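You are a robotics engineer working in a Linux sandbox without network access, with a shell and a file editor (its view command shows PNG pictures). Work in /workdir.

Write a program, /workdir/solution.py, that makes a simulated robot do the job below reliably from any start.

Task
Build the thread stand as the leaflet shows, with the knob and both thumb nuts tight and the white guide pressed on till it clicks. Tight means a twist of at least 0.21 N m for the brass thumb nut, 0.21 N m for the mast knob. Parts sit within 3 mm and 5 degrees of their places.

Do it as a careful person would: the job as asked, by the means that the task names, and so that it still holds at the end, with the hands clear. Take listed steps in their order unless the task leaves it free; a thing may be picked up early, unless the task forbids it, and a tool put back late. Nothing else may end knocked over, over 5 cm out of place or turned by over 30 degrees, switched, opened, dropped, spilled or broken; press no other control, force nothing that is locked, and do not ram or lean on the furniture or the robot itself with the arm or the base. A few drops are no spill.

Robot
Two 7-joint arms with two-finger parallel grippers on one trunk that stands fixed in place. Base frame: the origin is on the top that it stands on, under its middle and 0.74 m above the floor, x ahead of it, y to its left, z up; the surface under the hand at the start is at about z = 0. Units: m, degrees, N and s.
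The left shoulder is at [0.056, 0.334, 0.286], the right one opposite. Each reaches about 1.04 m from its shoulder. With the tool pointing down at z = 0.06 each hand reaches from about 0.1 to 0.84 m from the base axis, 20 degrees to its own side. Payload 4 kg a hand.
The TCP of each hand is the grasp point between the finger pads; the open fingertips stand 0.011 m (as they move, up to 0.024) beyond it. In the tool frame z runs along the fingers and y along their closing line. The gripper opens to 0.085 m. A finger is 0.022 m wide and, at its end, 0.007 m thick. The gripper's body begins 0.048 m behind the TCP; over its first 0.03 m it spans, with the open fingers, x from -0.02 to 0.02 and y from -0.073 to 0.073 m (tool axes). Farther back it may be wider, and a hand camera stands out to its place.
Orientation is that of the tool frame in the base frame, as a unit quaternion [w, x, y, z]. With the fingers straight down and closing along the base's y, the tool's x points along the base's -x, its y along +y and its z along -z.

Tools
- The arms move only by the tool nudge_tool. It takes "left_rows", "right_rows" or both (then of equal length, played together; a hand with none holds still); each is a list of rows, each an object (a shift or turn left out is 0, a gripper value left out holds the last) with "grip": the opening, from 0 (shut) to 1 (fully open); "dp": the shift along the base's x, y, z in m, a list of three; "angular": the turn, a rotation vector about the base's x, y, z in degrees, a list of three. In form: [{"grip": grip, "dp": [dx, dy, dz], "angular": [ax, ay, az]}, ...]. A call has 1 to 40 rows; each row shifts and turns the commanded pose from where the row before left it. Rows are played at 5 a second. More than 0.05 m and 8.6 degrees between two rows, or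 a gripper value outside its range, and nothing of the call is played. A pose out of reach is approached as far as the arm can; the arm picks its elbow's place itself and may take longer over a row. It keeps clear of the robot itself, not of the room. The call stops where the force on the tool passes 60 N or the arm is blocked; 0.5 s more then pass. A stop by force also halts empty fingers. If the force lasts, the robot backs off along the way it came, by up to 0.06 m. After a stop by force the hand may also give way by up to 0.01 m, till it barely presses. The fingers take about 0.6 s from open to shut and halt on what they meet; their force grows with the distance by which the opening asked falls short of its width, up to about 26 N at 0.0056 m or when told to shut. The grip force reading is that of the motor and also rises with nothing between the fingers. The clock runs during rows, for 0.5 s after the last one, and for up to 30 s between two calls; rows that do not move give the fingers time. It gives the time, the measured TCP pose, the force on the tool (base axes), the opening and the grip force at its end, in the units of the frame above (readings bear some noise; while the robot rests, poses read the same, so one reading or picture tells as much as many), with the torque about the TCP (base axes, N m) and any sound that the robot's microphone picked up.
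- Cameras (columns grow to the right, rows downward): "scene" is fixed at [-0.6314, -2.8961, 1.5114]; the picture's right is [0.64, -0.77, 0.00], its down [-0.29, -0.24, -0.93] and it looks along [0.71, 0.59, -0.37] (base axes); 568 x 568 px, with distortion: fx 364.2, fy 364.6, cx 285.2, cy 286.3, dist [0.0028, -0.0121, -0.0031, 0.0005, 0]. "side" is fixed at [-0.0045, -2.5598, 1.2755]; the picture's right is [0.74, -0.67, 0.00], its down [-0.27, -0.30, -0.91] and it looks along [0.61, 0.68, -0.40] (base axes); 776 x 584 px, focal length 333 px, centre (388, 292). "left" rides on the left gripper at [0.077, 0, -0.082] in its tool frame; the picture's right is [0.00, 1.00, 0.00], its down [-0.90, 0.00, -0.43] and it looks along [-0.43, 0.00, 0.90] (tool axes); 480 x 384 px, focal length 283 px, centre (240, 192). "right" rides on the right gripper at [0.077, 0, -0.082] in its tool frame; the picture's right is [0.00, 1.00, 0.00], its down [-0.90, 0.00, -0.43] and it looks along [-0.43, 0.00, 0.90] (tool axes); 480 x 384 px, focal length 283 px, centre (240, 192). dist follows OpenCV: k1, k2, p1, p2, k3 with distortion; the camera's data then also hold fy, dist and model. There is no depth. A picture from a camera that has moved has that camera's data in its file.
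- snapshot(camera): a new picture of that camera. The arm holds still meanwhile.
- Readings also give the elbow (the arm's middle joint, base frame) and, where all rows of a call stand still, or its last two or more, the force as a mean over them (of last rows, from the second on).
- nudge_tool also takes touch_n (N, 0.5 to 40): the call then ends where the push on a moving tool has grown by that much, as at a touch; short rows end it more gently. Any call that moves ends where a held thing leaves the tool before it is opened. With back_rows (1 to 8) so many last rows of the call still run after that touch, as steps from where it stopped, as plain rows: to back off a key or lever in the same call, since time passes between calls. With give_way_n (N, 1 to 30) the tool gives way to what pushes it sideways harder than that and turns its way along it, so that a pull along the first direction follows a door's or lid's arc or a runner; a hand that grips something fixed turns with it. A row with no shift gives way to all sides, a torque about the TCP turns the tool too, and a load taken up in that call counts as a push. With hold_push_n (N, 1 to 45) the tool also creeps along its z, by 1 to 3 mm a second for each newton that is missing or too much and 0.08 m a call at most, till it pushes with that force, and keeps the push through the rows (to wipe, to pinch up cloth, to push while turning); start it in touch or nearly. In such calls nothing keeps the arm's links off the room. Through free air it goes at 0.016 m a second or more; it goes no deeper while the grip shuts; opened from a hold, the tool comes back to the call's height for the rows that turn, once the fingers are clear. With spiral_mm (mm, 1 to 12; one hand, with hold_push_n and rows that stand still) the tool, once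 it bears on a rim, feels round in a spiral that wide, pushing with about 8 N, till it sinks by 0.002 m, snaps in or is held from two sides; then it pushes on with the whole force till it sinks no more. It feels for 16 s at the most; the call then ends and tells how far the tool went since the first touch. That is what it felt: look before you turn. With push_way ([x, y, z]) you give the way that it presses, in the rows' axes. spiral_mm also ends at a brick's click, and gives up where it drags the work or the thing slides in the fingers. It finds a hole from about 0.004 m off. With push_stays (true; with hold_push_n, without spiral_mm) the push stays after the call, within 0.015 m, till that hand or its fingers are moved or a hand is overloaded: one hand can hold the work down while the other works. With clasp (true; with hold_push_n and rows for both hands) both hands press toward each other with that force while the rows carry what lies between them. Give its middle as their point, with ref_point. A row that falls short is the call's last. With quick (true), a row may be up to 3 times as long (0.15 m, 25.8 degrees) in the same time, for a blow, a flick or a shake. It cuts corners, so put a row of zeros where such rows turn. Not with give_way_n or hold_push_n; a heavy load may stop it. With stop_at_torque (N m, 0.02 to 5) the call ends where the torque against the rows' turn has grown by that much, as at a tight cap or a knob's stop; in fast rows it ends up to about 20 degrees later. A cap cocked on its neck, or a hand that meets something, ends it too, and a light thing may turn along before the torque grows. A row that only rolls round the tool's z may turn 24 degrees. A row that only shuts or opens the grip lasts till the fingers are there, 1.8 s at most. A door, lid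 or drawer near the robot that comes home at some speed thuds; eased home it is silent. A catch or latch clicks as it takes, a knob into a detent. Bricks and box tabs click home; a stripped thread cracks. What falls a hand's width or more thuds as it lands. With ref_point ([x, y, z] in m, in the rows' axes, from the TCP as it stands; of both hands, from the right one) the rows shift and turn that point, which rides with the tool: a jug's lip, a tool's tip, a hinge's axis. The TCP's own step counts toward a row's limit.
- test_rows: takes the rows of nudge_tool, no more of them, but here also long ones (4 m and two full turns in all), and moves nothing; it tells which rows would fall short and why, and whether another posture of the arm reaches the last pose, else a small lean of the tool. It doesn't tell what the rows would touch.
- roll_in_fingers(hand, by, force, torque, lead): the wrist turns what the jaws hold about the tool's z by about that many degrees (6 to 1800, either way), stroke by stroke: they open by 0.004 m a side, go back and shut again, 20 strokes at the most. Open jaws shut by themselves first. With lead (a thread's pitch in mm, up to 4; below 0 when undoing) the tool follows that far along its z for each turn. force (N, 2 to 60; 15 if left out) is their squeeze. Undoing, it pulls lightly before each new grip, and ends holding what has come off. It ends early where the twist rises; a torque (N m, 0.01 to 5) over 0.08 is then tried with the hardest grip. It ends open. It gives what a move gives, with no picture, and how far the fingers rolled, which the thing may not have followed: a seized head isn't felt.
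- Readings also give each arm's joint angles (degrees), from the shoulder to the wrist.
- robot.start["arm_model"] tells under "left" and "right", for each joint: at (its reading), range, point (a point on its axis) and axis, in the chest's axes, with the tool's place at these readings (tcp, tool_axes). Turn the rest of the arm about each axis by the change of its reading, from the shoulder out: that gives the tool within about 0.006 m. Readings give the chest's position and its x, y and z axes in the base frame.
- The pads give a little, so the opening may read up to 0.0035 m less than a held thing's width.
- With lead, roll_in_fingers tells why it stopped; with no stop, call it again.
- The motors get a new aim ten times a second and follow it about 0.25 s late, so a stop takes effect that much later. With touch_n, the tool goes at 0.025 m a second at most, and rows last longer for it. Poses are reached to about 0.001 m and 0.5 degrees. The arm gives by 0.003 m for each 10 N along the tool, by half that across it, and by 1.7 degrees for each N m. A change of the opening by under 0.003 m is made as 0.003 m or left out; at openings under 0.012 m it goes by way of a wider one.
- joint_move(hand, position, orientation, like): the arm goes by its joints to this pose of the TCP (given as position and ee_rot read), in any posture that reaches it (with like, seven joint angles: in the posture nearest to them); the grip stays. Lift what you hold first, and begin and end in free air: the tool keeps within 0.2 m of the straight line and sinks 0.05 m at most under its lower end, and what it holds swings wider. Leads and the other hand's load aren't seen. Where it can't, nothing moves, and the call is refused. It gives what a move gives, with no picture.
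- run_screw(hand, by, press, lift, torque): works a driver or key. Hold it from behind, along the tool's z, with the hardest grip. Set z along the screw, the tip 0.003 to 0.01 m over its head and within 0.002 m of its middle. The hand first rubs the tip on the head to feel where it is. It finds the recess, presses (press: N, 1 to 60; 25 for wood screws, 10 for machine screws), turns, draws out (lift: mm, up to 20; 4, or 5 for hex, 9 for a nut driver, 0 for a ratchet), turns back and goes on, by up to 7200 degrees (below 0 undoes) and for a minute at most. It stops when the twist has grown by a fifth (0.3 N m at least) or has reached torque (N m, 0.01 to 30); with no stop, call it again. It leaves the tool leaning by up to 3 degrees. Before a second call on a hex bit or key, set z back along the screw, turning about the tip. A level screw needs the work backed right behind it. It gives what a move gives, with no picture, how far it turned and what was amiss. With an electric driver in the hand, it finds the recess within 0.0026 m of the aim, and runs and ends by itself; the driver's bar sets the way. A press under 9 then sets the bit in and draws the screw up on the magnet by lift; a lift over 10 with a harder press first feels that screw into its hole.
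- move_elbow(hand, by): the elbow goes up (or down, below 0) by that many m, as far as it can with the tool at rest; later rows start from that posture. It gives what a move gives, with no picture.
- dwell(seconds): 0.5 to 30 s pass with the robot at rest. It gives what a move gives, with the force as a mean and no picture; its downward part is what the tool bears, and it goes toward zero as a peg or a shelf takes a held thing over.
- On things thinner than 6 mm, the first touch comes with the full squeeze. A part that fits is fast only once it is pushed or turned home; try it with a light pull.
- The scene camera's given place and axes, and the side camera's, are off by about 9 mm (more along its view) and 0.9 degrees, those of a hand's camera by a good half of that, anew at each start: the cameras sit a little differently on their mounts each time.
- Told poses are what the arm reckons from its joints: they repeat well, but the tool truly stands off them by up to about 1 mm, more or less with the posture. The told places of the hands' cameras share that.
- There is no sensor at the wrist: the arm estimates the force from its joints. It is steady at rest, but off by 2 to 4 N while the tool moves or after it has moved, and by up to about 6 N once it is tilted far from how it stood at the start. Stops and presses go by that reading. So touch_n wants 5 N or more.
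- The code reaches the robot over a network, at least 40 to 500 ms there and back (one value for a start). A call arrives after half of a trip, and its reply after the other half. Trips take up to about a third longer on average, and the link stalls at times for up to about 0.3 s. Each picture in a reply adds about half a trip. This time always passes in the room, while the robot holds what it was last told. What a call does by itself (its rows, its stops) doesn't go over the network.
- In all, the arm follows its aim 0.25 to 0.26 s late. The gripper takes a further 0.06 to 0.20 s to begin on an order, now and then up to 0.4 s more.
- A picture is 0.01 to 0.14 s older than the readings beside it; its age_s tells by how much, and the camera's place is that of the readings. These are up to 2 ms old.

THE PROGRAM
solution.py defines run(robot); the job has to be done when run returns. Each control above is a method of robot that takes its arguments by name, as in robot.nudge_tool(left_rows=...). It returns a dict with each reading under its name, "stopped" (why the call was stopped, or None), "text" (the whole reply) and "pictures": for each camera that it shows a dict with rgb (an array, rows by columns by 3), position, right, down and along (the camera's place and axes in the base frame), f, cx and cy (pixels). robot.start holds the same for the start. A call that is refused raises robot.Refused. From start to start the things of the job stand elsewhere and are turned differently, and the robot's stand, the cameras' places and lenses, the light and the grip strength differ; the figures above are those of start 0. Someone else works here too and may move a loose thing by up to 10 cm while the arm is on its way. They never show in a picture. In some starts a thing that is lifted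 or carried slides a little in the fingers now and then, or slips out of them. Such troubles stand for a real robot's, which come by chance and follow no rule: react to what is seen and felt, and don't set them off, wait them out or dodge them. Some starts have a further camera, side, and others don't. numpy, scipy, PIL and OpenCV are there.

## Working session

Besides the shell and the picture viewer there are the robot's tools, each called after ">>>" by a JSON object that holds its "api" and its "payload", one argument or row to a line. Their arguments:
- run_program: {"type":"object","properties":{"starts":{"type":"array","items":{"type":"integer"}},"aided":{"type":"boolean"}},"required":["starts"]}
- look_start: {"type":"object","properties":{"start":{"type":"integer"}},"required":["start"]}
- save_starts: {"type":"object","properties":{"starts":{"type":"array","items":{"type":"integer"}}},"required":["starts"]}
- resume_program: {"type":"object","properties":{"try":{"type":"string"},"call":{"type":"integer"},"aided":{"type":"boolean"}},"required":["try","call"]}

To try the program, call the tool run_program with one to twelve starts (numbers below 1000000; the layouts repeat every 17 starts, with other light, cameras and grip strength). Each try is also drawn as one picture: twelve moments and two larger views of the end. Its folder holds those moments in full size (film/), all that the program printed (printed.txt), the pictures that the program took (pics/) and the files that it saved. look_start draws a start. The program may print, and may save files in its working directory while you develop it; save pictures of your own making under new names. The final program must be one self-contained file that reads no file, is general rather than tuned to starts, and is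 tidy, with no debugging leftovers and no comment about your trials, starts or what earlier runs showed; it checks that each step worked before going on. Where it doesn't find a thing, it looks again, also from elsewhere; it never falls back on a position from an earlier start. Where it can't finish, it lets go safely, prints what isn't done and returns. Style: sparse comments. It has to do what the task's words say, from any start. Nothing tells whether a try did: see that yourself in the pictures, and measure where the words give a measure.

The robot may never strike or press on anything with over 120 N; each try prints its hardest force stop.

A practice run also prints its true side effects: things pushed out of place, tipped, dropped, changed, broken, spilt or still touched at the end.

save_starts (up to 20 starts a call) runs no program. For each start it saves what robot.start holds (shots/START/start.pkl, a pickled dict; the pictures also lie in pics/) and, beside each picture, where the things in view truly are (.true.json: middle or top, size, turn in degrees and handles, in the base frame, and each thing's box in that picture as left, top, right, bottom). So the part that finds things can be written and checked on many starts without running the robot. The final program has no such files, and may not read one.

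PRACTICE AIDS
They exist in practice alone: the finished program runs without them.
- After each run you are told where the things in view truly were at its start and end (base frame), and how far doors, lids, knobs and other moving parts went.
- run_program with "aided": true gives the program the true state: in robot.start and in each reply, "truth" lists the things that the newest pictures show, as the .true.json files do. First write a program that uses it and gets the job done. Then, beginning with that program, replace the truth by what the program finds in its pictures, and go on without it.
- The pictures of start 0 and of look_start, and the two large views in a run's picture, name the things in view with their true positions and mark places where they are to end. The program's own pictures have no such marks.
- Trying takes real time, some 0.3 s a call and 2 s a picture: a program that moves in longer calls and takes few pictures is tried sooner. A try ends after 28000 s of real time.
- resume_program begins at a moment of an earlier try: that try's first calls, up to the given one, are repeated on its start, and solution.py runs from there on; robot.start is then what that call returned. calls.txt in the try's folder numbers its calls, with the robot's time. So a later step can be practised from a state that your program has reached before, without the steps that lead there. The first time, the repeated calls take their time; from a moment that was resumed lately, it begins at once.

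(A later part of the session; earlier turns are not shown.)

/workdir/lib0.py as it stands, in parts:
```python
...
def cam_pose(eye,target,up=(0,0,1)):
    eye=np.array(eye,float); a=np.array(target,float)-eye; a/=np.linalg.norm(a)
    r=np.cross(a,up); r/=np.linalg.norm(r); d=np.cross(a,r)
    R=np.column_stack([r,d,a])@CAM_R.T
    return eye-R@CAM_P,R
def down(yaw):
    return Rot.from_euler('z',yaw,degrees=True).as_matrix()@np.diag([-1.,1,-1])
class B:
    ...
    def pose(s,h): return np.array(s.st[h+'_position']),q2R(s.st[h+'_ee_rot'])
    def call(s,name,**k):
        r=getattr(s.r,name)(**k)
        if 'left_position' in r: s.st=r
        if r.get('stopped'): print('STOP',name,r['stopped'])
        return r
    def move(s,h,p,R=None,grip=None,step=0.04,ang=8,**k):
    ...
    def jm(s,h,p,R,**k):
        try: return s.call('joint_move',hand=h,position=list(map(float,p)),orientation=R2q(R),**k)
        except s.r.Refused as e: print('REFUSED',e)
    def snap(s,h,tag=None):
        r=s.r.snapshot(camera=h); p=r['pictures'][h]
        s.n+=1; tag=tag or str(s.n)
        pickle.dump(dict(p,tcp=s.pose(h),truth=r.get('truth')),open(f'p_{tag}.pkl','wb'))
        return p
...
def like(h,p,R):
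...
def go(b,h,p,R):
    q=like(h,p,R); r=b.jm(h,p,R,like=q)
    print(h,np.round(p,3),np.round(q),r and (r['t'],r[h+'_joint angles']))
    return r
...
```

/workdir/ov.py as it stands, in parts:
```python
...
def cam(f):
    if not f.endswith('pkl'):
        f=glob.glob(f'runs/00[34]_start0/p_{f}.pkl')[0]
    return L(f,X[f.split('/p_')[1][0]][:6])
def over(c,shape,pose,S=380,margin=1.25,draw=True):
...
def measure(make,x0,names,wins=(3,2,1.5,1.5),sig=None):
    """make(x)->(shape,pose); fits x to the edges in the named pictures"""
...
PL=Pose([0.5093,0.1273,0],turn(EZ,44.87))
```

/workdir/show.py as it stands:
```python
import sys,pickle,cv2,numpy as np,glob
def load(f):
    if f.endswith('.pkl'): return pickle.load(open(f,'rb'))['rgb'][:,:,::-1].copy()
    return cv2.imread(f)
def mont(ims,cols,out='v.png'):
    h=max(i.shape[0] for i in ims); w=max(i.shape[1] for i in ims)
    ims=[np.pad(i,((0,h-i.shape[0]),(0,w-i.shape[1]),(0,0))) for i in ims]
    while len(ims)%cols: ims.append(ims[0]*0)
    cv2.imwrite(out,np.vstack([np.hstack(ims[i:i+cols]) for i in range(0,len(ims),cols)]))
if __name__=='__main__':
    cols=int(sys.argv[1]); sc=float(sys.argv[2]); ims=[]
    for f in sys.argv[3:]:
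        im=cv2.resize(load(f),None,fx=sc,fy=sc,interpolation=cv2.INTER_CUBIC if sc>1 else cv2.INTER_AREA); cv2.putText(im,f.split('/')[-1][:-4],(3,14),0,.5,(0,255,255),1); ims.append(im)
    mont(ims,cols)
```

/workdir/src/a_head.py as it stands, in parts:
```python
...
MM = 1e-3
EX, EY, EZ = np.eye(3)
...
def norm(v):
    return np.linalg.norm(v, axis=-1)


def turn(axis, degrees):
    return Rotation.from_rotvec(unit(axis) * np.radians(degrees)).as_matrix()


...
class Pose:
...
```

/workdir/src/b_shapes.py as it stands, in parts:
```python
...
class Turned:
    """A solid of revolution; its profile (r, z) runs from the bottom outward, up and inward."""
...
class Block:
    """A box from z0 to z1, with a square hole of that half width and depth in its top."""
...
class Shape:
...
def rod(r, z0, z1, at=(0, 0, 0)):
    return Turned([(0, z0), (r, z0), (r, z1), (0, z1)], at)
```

View /workdir/v.png

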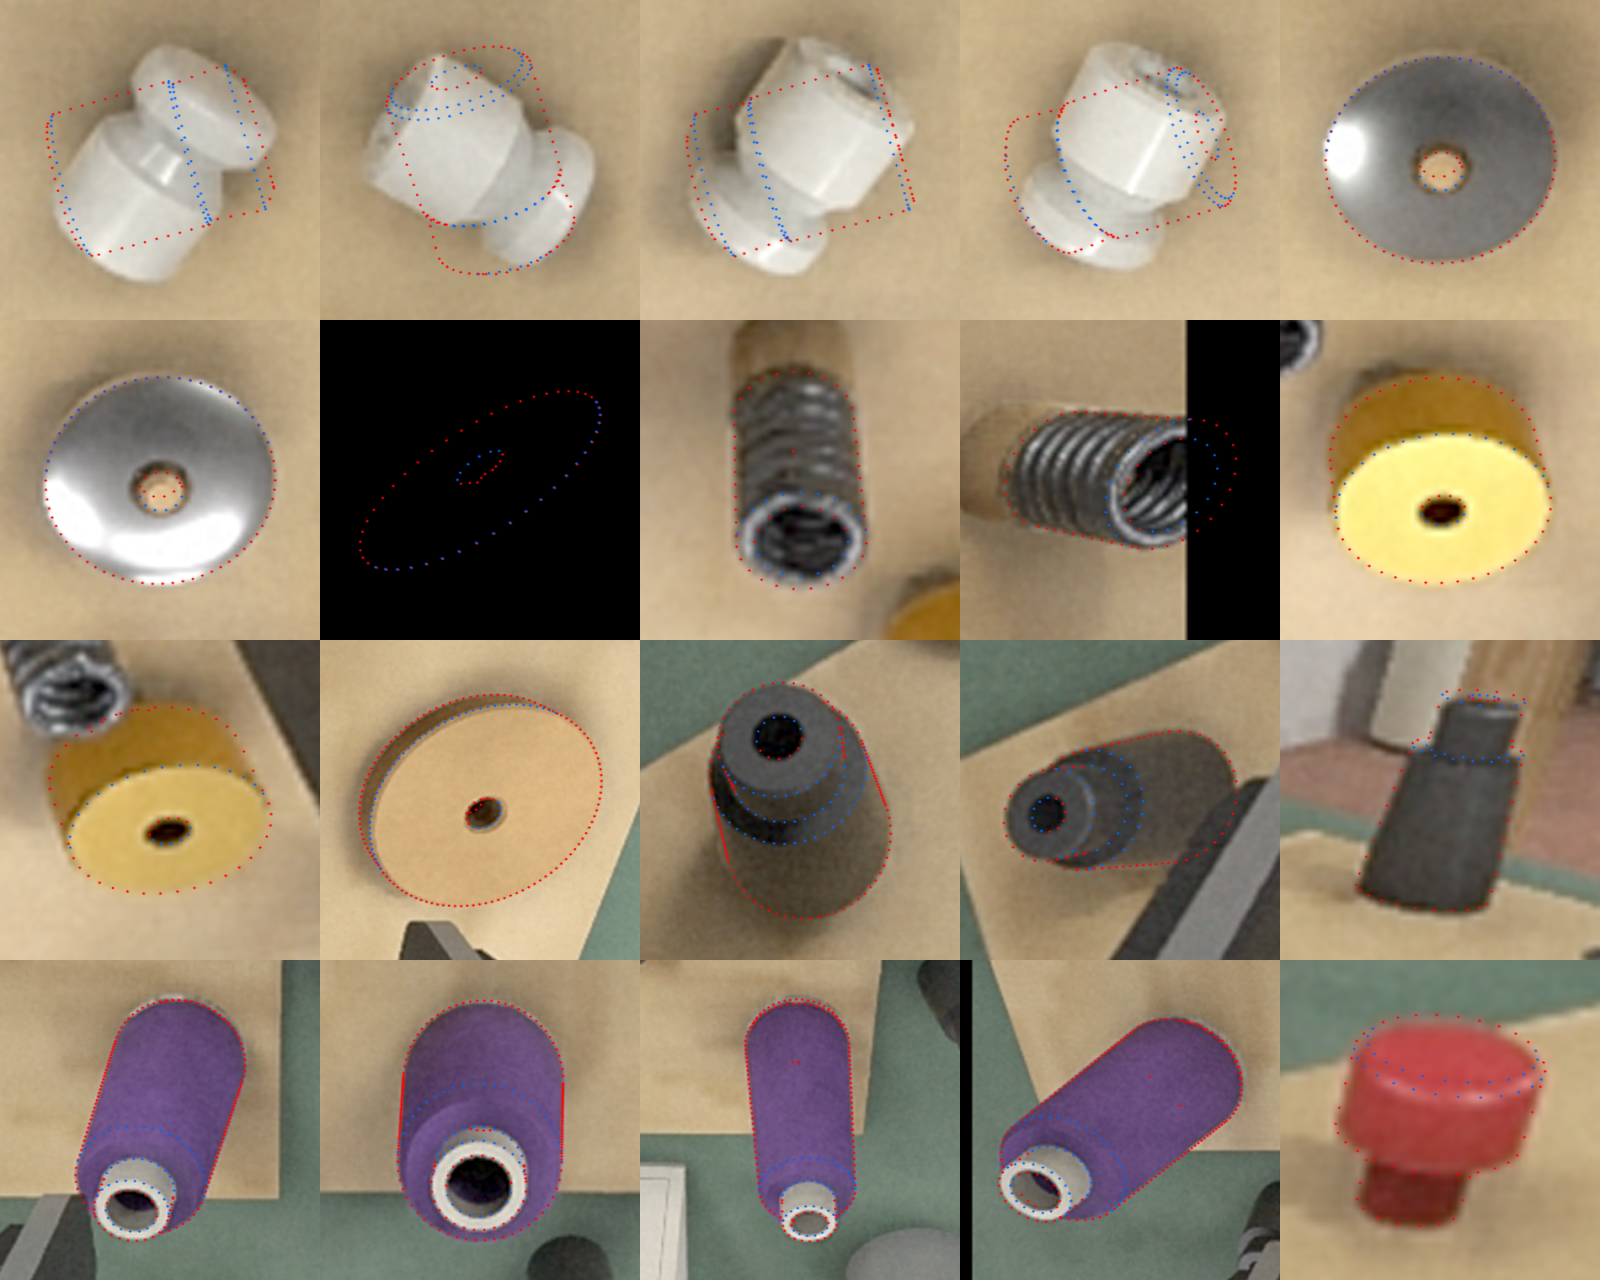

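```bash
cd /workdir; cat > t7.py <<'E'
from ov import *
ims=[]
def W(x,y,z,R=np.eye(3)): return Pose(np.array([x,y,z])*MM,R)
V=['r_china_45','r_china_135','r_china_225','r_disc_225','r_disc_135']
print('guide'); x,i=measure(lambda x:(Shape(Turned([(x[4],0),(8.2,0),(9,.8),(9,x[5]),(x[6],x[7]),(x[6],x[11]),(9,x[8]),(9,x[9]),(x[10],24),(0,24),(0,14),(x[4],14)])),W(x[0],x[1],x[2],turn(EZ,x[3])@turn(EY,90))),[369.5,13,18,195,3.5,12,5.5,15,20,22,6,17],V,(5,3,2,1.5,1.5)); ims+=i[:4]
def at(u,v,z=0): return PL*Pose(np.array([u,v,z])*MM)
print('green'); x,i=measure(lambda x:(Shape(Block(x[2],x[2],30,x[3],(x[4],18))),at(x[0],x[1])),[-345,-110,9,140,5.5],['r_mast_45','r_mast_135','r_mast_225','r_corner']); ims+=i[1:3]
print('gsock'); x,i=measure(lambda x:(Shape(Block(x[2],x[2],9,x[3])),at(x[0],x[1])),[-345,-110,12,30],['r_disc_225','r_cone_225','r_mast_225','r_mast_135']); ims+=i[:2]
print('silver'); x,i=measure(lambda x:(Shape(Block(x[2],x[2],30,x[3]),Block(x[4],x[4],x[3],x[5]),rod(x[6],x[5],x[7])),at(x[0],x[1])),[345,-110,9,128,5,137,3,148],['l_mast1','l_mast2','l_mast3','l_far1']); ims+=i[:2]
ims+=[over(cam(n),Shape(Block(x[2],x[2],x[3]-5,x[3]),Block(x[4],x[4],x[3],x[5]),rod(x[6],x[5],x[7])),at(x[0],x[1])) for n in('l_mast1','l_mast2')]
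print('arm'); x,i=measure(lambda x:(Shape(Block(x[2],x[3],x[4],x[5],(x[6],20)),*[Turned([(4,x[8]),(11,x[8]),(11,x[9]),(6,x[9]),(4,x[9]-2)],(s*x[7],0,0)) for s in(-1,1)]),at(x[0],x[1])),[0,-122,56,11,18,26,5.5,66,17,27],['r_near_135','r_near_225','r_c4','r_c5','l_arm_45','l_arm_135']); ims+=i[:4]
mont([cv2.resize(i,(380,380),interpolation=cv2.INTER_AREA) for i in ims],4)
E
python3 t7.py
```

```text
guide
[369.43  12.69  17.17 192.3    4.37  12.     5.96  16.12  19.02  23.24   7.7   16.01] med 0.24 901
green
[-344.78 -110.73    8.87  139.15    5.71] med 0.25 770
gsock
[-344.88 -110.5    13.9    29.33] med 0.27 310
silver
[ 345.06 -109.5     8.86  130.18    5.37  137.6     2.07  147.84] med 0.25 849
arm
[   0.11 -121.87   56.86   11.     16.67   26.53    5.78   66.17   18.11   25.95] med 0.45 2431
```

View /workdir/v.png

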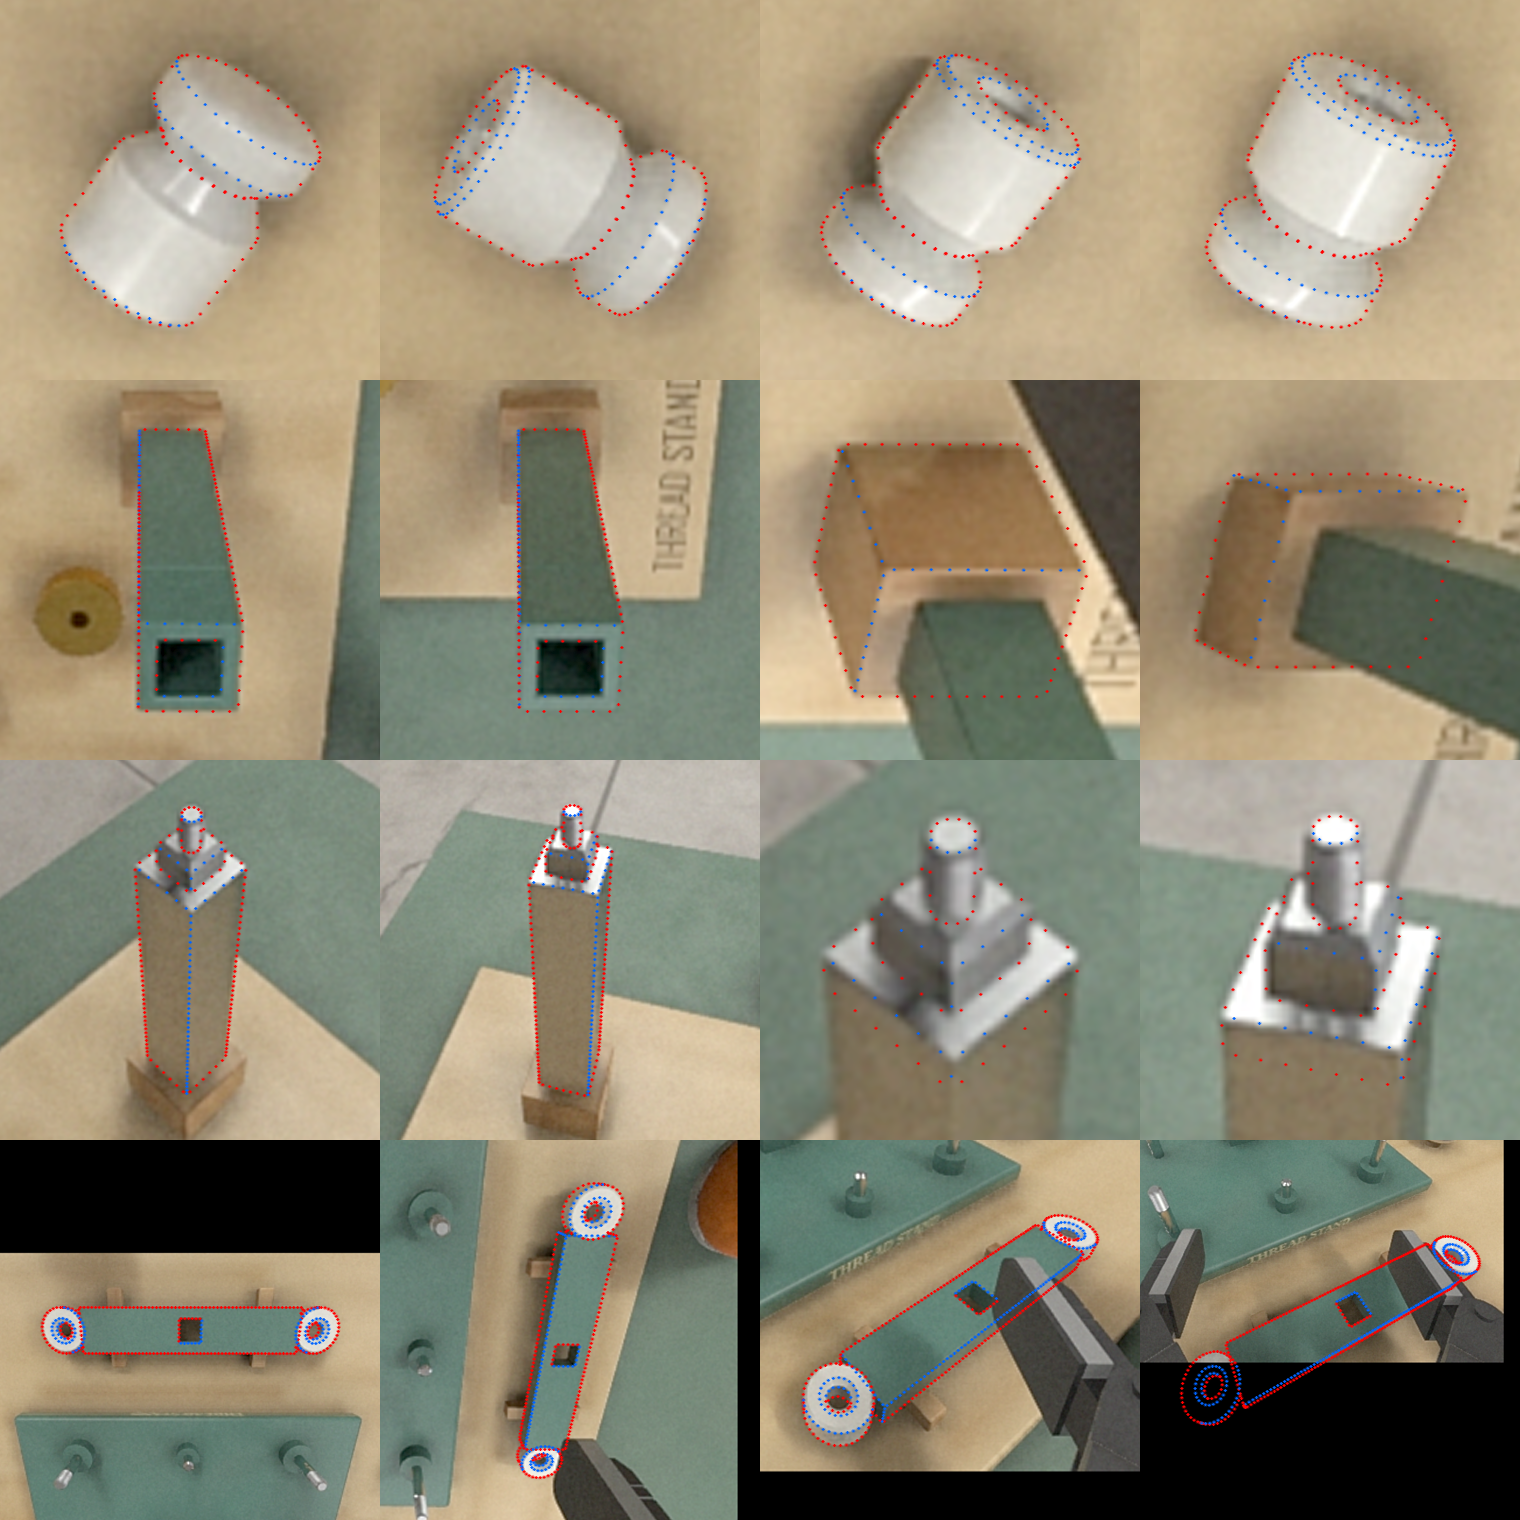

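```bash
cd /workdir
cat > exp1.py <<'E'
def tip(w): return 0.011+np.sqrt(.0575**2-(w/2-.0055)**2)-.044
U=np.array([np.cos(np.radians(44.87)),np.sin(np.radians(44.87)),0]); V=np.cross([0,0,1],U); Z=np.array([0,0,1.])
def uv(u,v,z): return np.array([.5093,.1273,0])+(u*U+v*V+z*Z)*1e-3
def rep(b,h,tag,r=None):
    r=r or b.st
    extra={k:v for k,v in r.items() if not(k.startswith('left_') or k.startswith('right_') or k.startswith('chest') or k in('text','truth','pictures','t')) and v is not None}
    p=np.array(r[h+'_position'])-uv(0,0,0)
    print(f"{tag:14s} t={r['t']} uvz={np.round([p@U*1e3,p@V*1e3,p[2]*1e3],1)} F={r[h+'_force']} T={r[h+'_wrist_torque']} w={r[h+'_gripper_width']} ff={r[h+'_finger_force']}",extra)
def exact(b,h,p,R,**k):
    b.move(h,p,R,**k)
    p1,R1=b.pose(h); e=np.linalg.norm(p1-p)*1e3; a=np.degrees(Rot.from_matrix(R1@R.T).magnitude())
    b.move(h,p,R)
    p1,R1=b.pose(h); print(f'   reach err {e:.2f}mm {a:.2f}deg -> {np.linalg.norm(p1-p)*1e3:.2f} {np.degrees(Rot.from_matrix(R1@R.T).magnitude()):.2f}')
def grip(b,h,w): return b.call('nudge_tool',**{h+'_rows':[{'grip':float(min(1,w/.085))}]})
def shift(b,h,d,step=.04,**k):
    n=int(np.ceil(np.linalg.norm(d)/step)); return b.call('nudge_tool',**{h+'_rows':[{'dp':(np.array(d)/n).tolist()}]*n},**k)
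def pick(b,h,p,R,w,tag,hi=.15,extra=.016):
    q=b.pose(h)[0]; b.move(h,[q[0],q[1],max(q[2],hi)])
    b.move(h,[p[0],p[1],hi],R,grip=min(1,(w+extra)/.085))
    exact(b,h,p+.03*Z,R)
    rep(b,h,tag+' down',shift(b,h,-.03*Z,touch_n=8))
    rep(b,h,tag+' shut',grip(b,h,0)); b.snap(h,'r_'+tag+'_grip')
    rep(b,h,tag+' lift',b.move(h,[p[0],p[1],hi]))
def put(b,h,p,R,travel,tag,hi=.15,touch=7):
    b.move(h,[p[0],p[1],hi],R)
    exact(b,h,p,R); b.snap(h,'r_'+tag+'_hover'); rep(b,h,tag+' hover')
    rep(b,h,tag+' in',shift(b,h,-travel*Z,step=.004,touch_n=touch)); b.snap('left','l_'+tag+'_in')
def leave(b,h,w,tag,hi=.15):
    rep(b,h,tag+' open',grip(b,h,w)); q=b.pose(h)[0]; b.move(h,[q[0],q[1],hi])
def tr(b,names):
    for o in b.r.snapshot(camera='right').get('truth'):
        if o['name'] in names:
            p=np.array(o['centre'])-uv(0,0,0); print('      ',o['name'],np.round([p@U*1e3,p@V*1e3,p[2]*1e3]),o['tilt'],o['foot_top_z'])
def run(robot):
    b=B(robot); h='right'
    b.move('right',b.pose('right')[0]+[0,0,.04])
    go(b,'left',[0.55,0.33,0.33],down(30))
    b.move('right',[.42,0,.25],down(225))
    p,R=cam_pose([0.66,0.33,0.2],uv(-30,-20,60)); go(b,'left',p,R)
    b.move('right',uv(0,-40,150),down(135)); b.snap('left','l_hand1')
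    b.move('right',uv(0,-40,150),down(225)); b.snap('left','l_hand2')
    # guide
    a=np.array([np.cos(np.radians(192.3)),np.sin(np.radians(192.3)),0]); o=np.array([.3694,.0127,.0175]); th=np.radians(55)
    z=-(a*np.sin(th)+Z*np.cos(th)); x=Z*np.sin(th)-a*np.cos(th); R=np.column_stack([x,np.cross(z,x),z])
    T=o+.002*a+.002*Z; p=T-z*tip(.018)
    pick(b,h,p,R,.018,'guide')
    w=np.array([np.cos(np.radians(-100)),np.sin(np.radians(-100)),0])
    M=np.column_stack([Z,w,np.cross(Z,w)])@np.column_stack([a,Z,np.cross(a,Z)]).T
    for yaw in (0,):
        p2=uv(0,-52,54)+M@(p-o); R2=M@R
    r=b.jm(h,p2+.08*Z,R2,like=like(h,p2,R2)); print(like(h,p2,R2))
    put(b,h,p2,R2,.024,'guide')
    leave(b,h,.03,'guide'); b.snap('left','l_guide_left'); tr(b,['china guide'])
    go(b,h,uv(0,-52,150),down(135)); grip(b,h,0)
    exact(b,h,uv(0,-52,70+24),down(135))
    rep(b,h,'press6',shift(b,h,-.02*Z,step=.003,touch_n=6))
    for f in (6,8,8,8,8):
        rep(b,h,'press',shift(b,h,-.01*Z,step=.002,touch_n=f))
        if b.st['right_force'][2]>42: break
    leave(b,h,0,'press'); tr(b,['china guide'])
    R=down(225)
    for k,u in enumerate((-155,-217)):
        pick(b,h,uv(u,-32,18.5)+tip(.03)*Z,R,.03,f'disc{k}')
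        put(b,h,uv(-66,-52,76-1)+tip(.03)*Z,R,.046-.004*k,f'disc{k}')
        leave(b,h,.042,'disc'); tr(b,['tension disc'])
    pick(b,h,uv(-275,-32,25)+tip(.014)*Z,R,.014,'spring')
    put(b,h,uv(-66,-52,76+6)+tip(.014)*Z,R,.038,'spring')
    leave(b,h,.026,'spring'); tr(b,['tension spring'])
    R=down(135)
    pick(b,h,np.array([.3237,-.1373,.012])+tip(.028)*Z,R,.028,'nut',hi=.18)
    put(b,h,uv(-66,-52,76+3)+tip(.028)*Z,R,.015,'nut',hi=.18)
    tr(b,['brass thumb nut'])
E
cat lib0.py exp1.py > solution.py
```

```text
(no output)
```

>>> {"api": "run_program", "payload": {
  "starts": [0],
  "aided": true
}}

```text
start 0: the program ran to its end; ended at 133 s after 106 calls; force stops 0; side effects: stand nut0 is still touched; picture: runs/005_start0/film.png
truly, at the start (base frame, m): cone holder middle [0.194, -0.181, 0.027], turned -156.0 degrees; cork pad middle [0.433, -0.107, 0.014], turned 45.0 degrees; tension disc middle [0.422, -0.005, 0.021], turned 45.0 degrees; tension disc middle [0.378, -0.049, 0.021], turned 45.0 degrees; purple yarn cone middle [0.228, -0.095, 0.065], turned -38.0 degrees; tension spring middle [0.337, -0.09, 0.028], turned 45.0 degrees; cork pad middle [0.809, 0.401, 0.013], turned 61.0 degrees; tension disc middle [0.641, 0.214, 0.021], turned 45.0 degrees; cone holder middle [0.725, 0.427, 0.036], turned -26.0 degrees; tension disc middle [0.685, 0.258, 0.021], turned 45.0 degrees; tension spring middle [0.726, 0.299, 0.028], turned 45.0 degrees; green mast middle [0.343, -0.194, 0.075], turned 45.0 degrees; orange yarn cone middle [0.706, 0.033, 0.056], turned -78.0 degrees; silver mast middle [0.831, 0.293, 0.079], turned 45.0 degrees; guide arm middle [0.595, 0.041, 0.022], turned 45.0 degrees; china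 guide middle [0.358, 0.01, 0.018], turned 122.0 degrees
truly, at the end (base frame, m): cone holder middle [0.194, -0.181, 0.027], turned -156.0 degrees; cork pad middle [0.433, -0.107, 0.014], turned 45.0 degrees; tension disc middle [0.5, 0.044, 0.035], turned 46.0 degrees; tension disc middle [0.5, 0.044, 0.04], turned 45.0 degrees; purple yarn cone middle [0.228, -0.095, 0.065], turned -38.0 degrees; tension spring middle [0.499, 0.044, 0.051], turned 45.0 degrees; cork pad middle [0.809, 0.401, 0.013], turned 61.0 degrees; tension disc middle [0.641, 0.214, 0.021], turned 45.0 degrees; cone holder middle [0.726, 0.427, 0.036], turned -26.0 degrees; tension disc middle [0.685, 0.258, 0.021], turned 45.0 degrees; tension spring middle [0.726, 0.299, 0.028], turned 45.0 degrees; green mast middle [0.343, -0.194, 0.075], turned 45.0 degrees; orange yarn cone middle [0.706, 0.033, 0.056], turned -78.0 degrees; silver mast middle [0.831, 0.293, 0.079], turned 45.0 degrees; guide arm middle [0.595, 0.041, 0.022], turned 45.0 degrees; china guide middle [0.546, 0.091, 0.046], turned -98.0 degrees
ool's z of": [210.0, -210.0]}
STOP nudge_tool stopped in row 10 (right hand): the force on the tool changed by as much as was asked; the commanded pose now lies on the row's line, as far along as the tool got
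spring in      t=113.5 uvz=[-66.6 -52.4  71.9] F=[-0.5, 0.2, 2.9] T=[-0.15, -0.04, -0.01] w=0.0136 ff=25.7 {'stopped': "stopped in row 10 (right hand): the force on the tool changed by as much as was asked; the commanded pose now lies on the row's line, as far along as the tool got", "right joints allow a turn about the tool's z of": [210.0, -210.0], 'stopped in row 10 (right hand)': "the force on the tool changed by as much as was asked; the commanded pose now lies on the row's line, as far along as the tool got"}
spring open    t=114.6 uvz=[-66.6 -52.3  71.8] F=[-1.0, 0.2, 2.7] T=[-0.17, -0.09, -0.01] w=0.0255 ff=0.0 {"right joints allow a turn about the tool's z of": [210.0, -210.0]}
       tension spring [-66. -52.  51.] 0 [0.042, 0.06]
       tension spring [275. -31.  28.] 0 [0.019, 0.037]
   reach err 1.03mm 0.18deg -> 0.50 0.13
nut down       t=123.5 uvz=[-318.8  -56.9   35.1] F=[-1.1, 0.9, 1.6] T=[-0.17, 0.01, -0.02] w=0.0444 ff=0.1 {"right joints allow a turn about the tool's z of": [160.0, -330.0]}
nut shut       t=125.0 uvz=[-318.4  -56.7   36.3] F=[-0.8, 1.1, 0.1] T=[-0.12, 0.03, -0.12] w=0.0273 ff=26.2 {"right joints allow a turn about the tool's z of": [160.0, -330.0]}
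nut lift       t=126.7 uvz=[-318.5  -56.3  180.2] F=[0.4, -0.4, -0.8] T=[0.02, 0.06, -0.11] w=0.0273 ff=25.9 {"right joints allow a turn about the tool's z of": [100.0, -340.0]}
   reach err 1.45mm 0.51deg -> 1.38 0.18
nut hover      t=130.5 uvz=[-67.1 -52.5 102.3] F=[0.2, 0.9, 0.0] T=[-0.28, 0.15, -0.18] w=0.0273 ff=25.6 {"right joints allow a turn about the tool's z of": [120.0, -300.0]}
STOP nudge_tool stopped in row 4 (right hand): the force on the tool changed by as much as was asked; the commanded pose now lies on the row's line, as far along as the tool got
nut in         t=132.2 uvz=[-65.8 -52.5  92.8] F=[0.8, -0.5, 1.3] T=[-0.14, 0.22, 0.06] w=0.0273 ff=26.0 {'stopped': "stopped in row 4 (right hand): the force on the tool changed by as much as was asked; the commanded pose now lies on the row's line, as far along as the tool got", "right joints allow a turn about the tool's z of": [120.0, -300.0], 'stopped in row 4 (right hand)': "the force on the tool changed by as much as was asked; the commanded pose now lies on the row's line, as far along as the tool got"}
```

```bash
cd /workdir; cut -c1-330 $(ls -d runs/* | tail -1)/printed.txt
```

```text
left [0.55 0.33 0.33] [ -0.  25.   0.  70.   0.  85. 150.] (5.4, [-1.1, 25.2, -1.5, 69.8, 0.6, 85.3, 149.8])
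REFUSED it found no way there; nothing moved
left [0.615 0.262 0.122] [-15. 100.   0.   5. -73. 136. 112.] None
   reach err 1.48mm 0.23deg -> 0.93 0.39
guide down     t=24.3 uvz=[-198.3   28.9   33.6] F=[-0.6, 1.6, 3.2] T=[-0.43, 0.24, -0.16] w=0.0337 ff=0.1 {"right joints allow a turn about the tool's z of": [170.0, 0.0]}
guide shut     t=25.5 uvz=[-198.3   29.    33.7] F=[-0.7, 1.6, 3.3] T=[-0.43, 0.25, -0.16] w=0.018 ff=26.2 {"right joints allow a turn about the tool's z of": [170.0, 0.0]}
guide lift     t=26.9 uvz=[-199.    29.2  150.5] F=[-1.6, 1.6, 0.8] T=[-0.53, 0.03, -0.35] w=0.018 ff=25.7 {"right joints allow a turn about the tool's z of": [180.0, -40.0]}
REFUSED it found no way there; nothing moved
[26.936930489824064, 47.08004796468248, 0.0, 93.57025688239204, -61.12274249106733, 31.571322758006854, -75.46206323151718]
   reach err 1.77mm 0.37deg -> 1.52 0.33
guide hover    t=32.9 uvz=[-12.9 -62.3  77. ] F=[0.7, 2.1, -1.7] T=[-0.54, 0.2, -0.01] w=0.018 ff=25.8 {"right joints allow a turn about the tool's z of": [220.0, -170.0]}
STOP nudge_tool stopped in row 5 (right hand): the force on the tool changed by as much as was asked; the commanded pose now lies on the row's line, as far along as the tool got
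guide in       t=34.7 uvz=[-12.9 -60.8  63.6] F=[0.5, 1.4, 1.2] T=[-0.35, 0.21, 0.03] w=0.018 ff=25.9 {'stopped': "stopped in row 5 (right hand): the force on the tool changed by as much as was asked; the commanded pose now lies on the row's line, as far along as the tool got", "right joints allow a turn about the tool's z of": 
guide open     t=36.0 uvz=[-12.8 -62.   64. ] F=[0.5, 2.0, 1.5] T=[-0.46, 0.21, 0.02] w=0.0299 ff=0.0 {"right joints allow a turn about the tool's z of": [220.0, -170.0]}
       china guide [ -0. -52.  46.] 0 [0.034, 0.058]
right [0.546 0.09  0.15 ] [ 41.  53.   0.  51.   0.  76. -86.] (47.2, [41.2, 53.3, 0.9, 51.0, -0.7, 75.6, -85.3])
   reach err 0.81mm 0.14deg -> 0.84 0.14
STOP nudge_tool stopped in row 6 (right hand): the force on the tool changed by as much as was asked; the commanded pose now lies on the row's line, as far along as the tool got
press6         t=52.0 uvz=[ -0.2 -52.1  81.7] F=[0.5, -0.4, 1.4] T=[0.06, 0.21, -0.14] w=0.0 ff=15.8 {'stopped': "stopped in row 6 (right hand): the force on the tool changed by as much as was asked; the commanded pose now lies on the row's line, as far along as the tool got", "right joints allow a turn about the tool's z of": [
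STOP nudge_tool stopped in row 4 (right hand): the force on the tool changed by as much as was asked; the commanded pose now lies on the row's line, as far along as the tool got
press          t=53.4 uvz=[  0.3 -52.2  81.6] F=[0.4, -0.2, 1.9] T=[-0.13, 0.29, -0.17] w=0.0 ff=18.9 {'stopped': "stopped in row 4 (right hand): the force on the tool changed by as much as was asked; the commanded pose now lies on the row's line, as far along as the tool got", "right joints allow a turn about the tool's z of": 
STOP nudge_tool stopped in row 5 (right hand): the force on the tool changed by as much as was asked; the commanded pose now lies on the row's line, as far along as the tool got
press          t=54.9 uvz=[  0.4 -52.2  81.7] F=[0.3, 0.0, 1.2] T=[-0.02, 0.25, -0.05] w=0.0 ff=21.1 {'stopped': "stopped in row 5 (right hand): the force on the tool changed by as much as was asked; the commanded pose now lies on the row's line, as far along as the tool got", "right joints allow a turn about the tool's z of": [
STOP nudge_tool stopped in row 5 (right hand): the force on the tool changed by as much as was asked; the commanded pose now lies on the row's line, as far along as the tool got
press          t=56.4 uvz=[  0.4 -52.2  81.7] F=[0.5, 0.3, -0.1] T=[0.07, 0.26, 0.02] w=0.0 ff=17.0 {'stopped': "stopped in row 5 (right hand): the force on the tool changed by as much as was asked; the commanded pose now lies on the row's line, as far along as the tool got", "right joints allow a turn about the tool's z of": [1
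STOP nudge_tool stopped in row 4 (right hand): the force on the tool changed by as much as was asked; the commanded pose now lies on the row's line, as far along as the tool got
press          t=57.8 uvz=[  0.4 -52.2  81.7] F=[-0.3, -0.2, 1.2] T=[-0.01, 0.24, 0.05] w=0.0 ff=21.0 {'stopped': "stopped in row 4 (right hand): the force on the tool changed by as much as was asked; the commanded pose now lies on the row's line, as far along as the tool got", "right joints allow a turn about the tool's z of": 
STOP nudge_tool stopped in row 5 (right hand): the force on the tool changed by as much as was asked; the commanded pose now lies on the row's line, as far along as the tool got
press          t=59.4 uvz=[  0.3 -52.2  81.7] F=[0.3, -0.5, 0.5] T=[0.07, 0.18, -0.15] w=0.0 ff=20.3 {'stopped': "stopped in row 5 (right hand): the force on the tool changed by as much as was asked; the commanded pose now lies on the row's line, as far along as the tool got", "right joints allow a turn about the tool's z of": [
press open     t=60.2 uvz=[  0.7 -52.3  81.7] F=[0.3, -0.2, 1.2] T=[0.02, 0.18, -0.17] w=0.0 ff=20.4 {"right joints allow a turn about the tool's z of": [110.0, -290.0]}
       china guide [  0. -52.  46.] 0 [0.034, 0.058]
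   reach err 0.94mm 0.64deg -> 0.68 0.27
disc0 down     t=68.7 uvz=[-155.4  -31.3   42.1] F=[-0.1, 0.7, 1.7] T=[-0.15, -0.02, -0.02] w=0.0464 ff=0.1 {"right joints allow a turn about the tool's z of": [230.0, -220.0]}
disc0 shut     t=69.9 uvz=[-155.5  -31.7   42.3] F=[-0.6, 0.9, 1.1] T=[-0.24, -0.14, 0.03] w=0.0284 ff=25.6 {"right joints allow a turn about the tool's z of": [230.0, -220.0]}
disc0 lift     t=71.4 uvz=[-154.6  -31.7  151.1] F=[1.0, -0.5, -1.2] T=[0.02, 0.35, -0.09] w=0.0284 ff=25.6 {"right joints allow a turn about the tool's z of": [230.0, -220.0]}
   reach err 0.65mm 0.16deg -> 1.45 0.26
disc0 hover    t=74.4 uvz=[-65.9 -50.6  99.2] F=[-1.4, 0.1, -1.0] T=[-0.16, -0.17, 0.06] w=0.0284 ff=25.5 {"right joints allow a turn about the tool's z of": [210.0, -210.0]}
disc0 in       t=77.5 uvz=[-66.1 -52.1  56.1] F=[-0.9, -1.2, 4.2] T=[-0.12, 0.05, 0.01] w=0.0284 ff=25.9 {"right joints allow a turn about the tool's z of": [220.0, -210.0]}
disc open      t=79.1 uvz=[-66.3 -52.   55.9] F=[0.4, 0.0, -0.7] T=[-0.06, 0.05, -0.02] w=0.042 ff=0.0 {"right joints allow a turn about the tool's z of": [220.0, -210.0]}
       tension disc [-66. -52.  35.] 0 [0.033, 0.038]
       tension disc [-217.  -32.   21.] 0 [0.019, 0.024]
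       tension disc [155. -31.  21.] 0 [0.019, 0.024]
       tension disc [217. -31.  21.] 0 [0.019, 0.024]
   reach err 1.51mm 0.47deg -> 0.85 0.33
disc1 down     t=86.2 uvz=[-217.6  -32.4   42.6] F=[0.8, 0.1, 0.2] T=[-0.05, 0.26, 0.01] w=0.046 ff=0.0 {"right joints allow a turn about the tool's z of": [240.0, -230.0]}
disc1 shut     t=87.4 uvz=[-217.6  -32.5   42.9] F=[0.8, 0.1, 0.3] T=[-0.06, 0.25, 0.01] w=0.0284 ff=26.0 {"right joints allow a turn about the tool's z of": [240.0, -230.0]}
disc1 lift     t=88.9 uvz=[-217.4  -31.1  150.2] F=[-0.4, -0.2, -0.5] T=[0.07, 0.0, -0.34] w=0.0284 ff=25.6 {"right joints allow a turn about the tool's z of": [240.0, -230.0]}
   reach err 0.50mm 0.51deg -> 1.42 0.34
disc1 hover    t=92.3 uvz=[-67.3 -52.3  98.4] F=[-1.5, -0.1, -1.0] T=[-0.07, -0.28, 0.01] w=0.0284 ff=25.9 {"right joints allow a turn about the tool's z of": [210.0, -210.0]}
STOP nudge_tool stopped in row 11 (right hand): the force on the tool changed by as much as was asked; the commanded pose now lies on the row's line, as far along as the tool got
disc1 in       t=95.4 uvz=[-66.4 -51.7  61.1] F=[-0.8, 0.4, 2.2] T=[-0.27, -0.15, 0.13] w=0.0284 ff=25.6 {'stopped': "stopped in row 11 (right hand): the force on the tool changed by as much as was asked; the commanded pose now lies on the row's line, as far along as the tool got", "right joints allow a turn about the tool's z o
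disc open      t=96.8 uvz=[-66.4 -51.7  61. ] F=[-1.0, 0.4, 1.3] T=[-0.26, -0.21, 0.13] w=0.0416 ff=0.1 {"right joints allow a turn about the tool's z of": [210.0, -210.0]}
       tension disc [-65. -52.  35.] 0 [0.033, 0.038]
       tension disc [-65. -52.  40.] 0 [0.038, 0.042]
       tension disc [155. -31.  21.] 0 [0.019, 0.024]
       tension disc [217. -31.  21.] 0 [0.019, 0.024]
   reach err 0.76mm 0.26deg -> 0.60 0.23
spring down    t=104.6 uvz=[-275.2  -32.1   49. ] F=[-0.1, 0.3, 1.8] T=[-0.25, 0.22, 0.02] w=0.0297 ff=0.0 {"right joints allow a turn about the tool's z of": [250.0, -240.0]}
spring shut    t=105.6 uvz=[-275.2  -32.1   49.1] F=[-0.2, 0.5, 2.0] T=[-0.25, 0.19, 0.01] w=0.0136 ff=25.6 {"right joints allow a turn about the tool's z of": [250.0, -240.0]}
spring lift    t=107.0 uvz=[-274.9  -31.5  151. ] F=[-0.3, 0.2, -1.0] T=[-0.16, -0.1, 0.09] w=0.0136 ff=25.9 {"right joints allow a turn about the tool's z of": [260.0, -240.0]}
   reach err 0.65mm 0.25deg -> 1.08 0.33
spring hover   t=110.5 uvz=[-65.9 -52.7 107.3] F=[-1.1, -0.4, 0.0] T=[-0.06, -0.08, 0.07] w=0.0136 ff=25.8 {"right joints allow a turn about the tool's z of": [210.0, -210.0]}
STOP nudge_tool stopped in row 10 (right hand): the force on the tool changed by as much as was asked; the commanded pose now lies on the row's line, as far along as the tool got
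spring in      t=113.5 uvz=[-66.6 -52.4  71.9] F=[-0.5, 0.2, 2.9] T=[-0.15, -0.04, -0.01] w=0.0136 ff=25.7 {'stopped': "stopped in row 10 (right hand): the force on the tool changed by as much as was asked; the commanded pose now lies on the row's line, as far along as the tool got", "right joints allow a turn about the tool's z
spring open    t=114.6 uvz=[-66.6 -52.3  71.8] F=[-1.0, 0.2, 2.7] T=[-0.17, -0.09, -0.01] w=0.0255 ff=0.0 {"right joints allow a turn about the tool's z of": [210.0, -210.0]}
       tension spring [-66. -52.  51.] 0 [0.042, 0.06]
       tension spring [275. -31.  28.] 0 [0.019, 0.037]
   reach err 1.03mm 0.18deg -> 0.50 0.13
nut down       t=123.5 uvz=[-318.8  -56.9   35.1] F=[-1.1, 0.9, 1.6] T=[-0.17, 0.01, -0.02] w=0.0444 ff=0.1 {"right joints allow a turn about the tool's z of": [160.0, -330.0]}
nut shut       t=125.0 uvz=[-318.4  -56.7   36.3] F=[-0.8, 1.1, 0.1] T=[-0.12, 0.03, -0.12] w=0.0273 ff=26.2 {"right joints allow a turn about the tool's z of": [160.0, -330.0]}
nut lift       t=126.7 uvz=[-318.5  -56.3  180.2] F=[0.4, -0.4, -0.8] T=[0.02, 0.06, -0.11] w=0.0273 ff=25.9 {"right joints allow a turn about the tool's z of": [100.0, -340.0]}
   reach err 1.45mm 0.51deg -> 1.38 0.18
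nut hover      t=130.5 uvz=[-67.1 -52.5 102.3] F=[0.2, 0.9, 0.0] T=[-0.28, 0.15, -0.18] w=0.0273 ff=25.6 {"right joints allow a turn about the tool's z of": [120.0, -300.0]}
STOP nudge_tool stopped in row 4 (right hand): the force on the tool changed by as much as was asked; the commanded pose now lies on the row's line, as far along as the tool got
nut in         t=132.2 uvz=[-65.8 -52.5  92.8] F=[0.8, -0.5, 1.3] T=[-0.14, 0.22, 0.06] w=0.0273 ff=26.0 {'stopped': "stopped in row 4 (right hand): the force on the tool changed by as much as was asked; the commanded pose now lies on the row's line, as far along as the tool got", "right joints allow a turn about the tool's z of
```

```bash
cd /workdir
R=runs/005_start0; python3 show.py 4 1 $R/p_l_{hand1,hand2,guide_in,nut_in}.pkl $R/p_r_{guide_grip,guide_hover,disc0_grip,disc1_hover,spring_grip,spring_hover,nut_grip,nut_hover}.pkl
```

```text
(no output)
```

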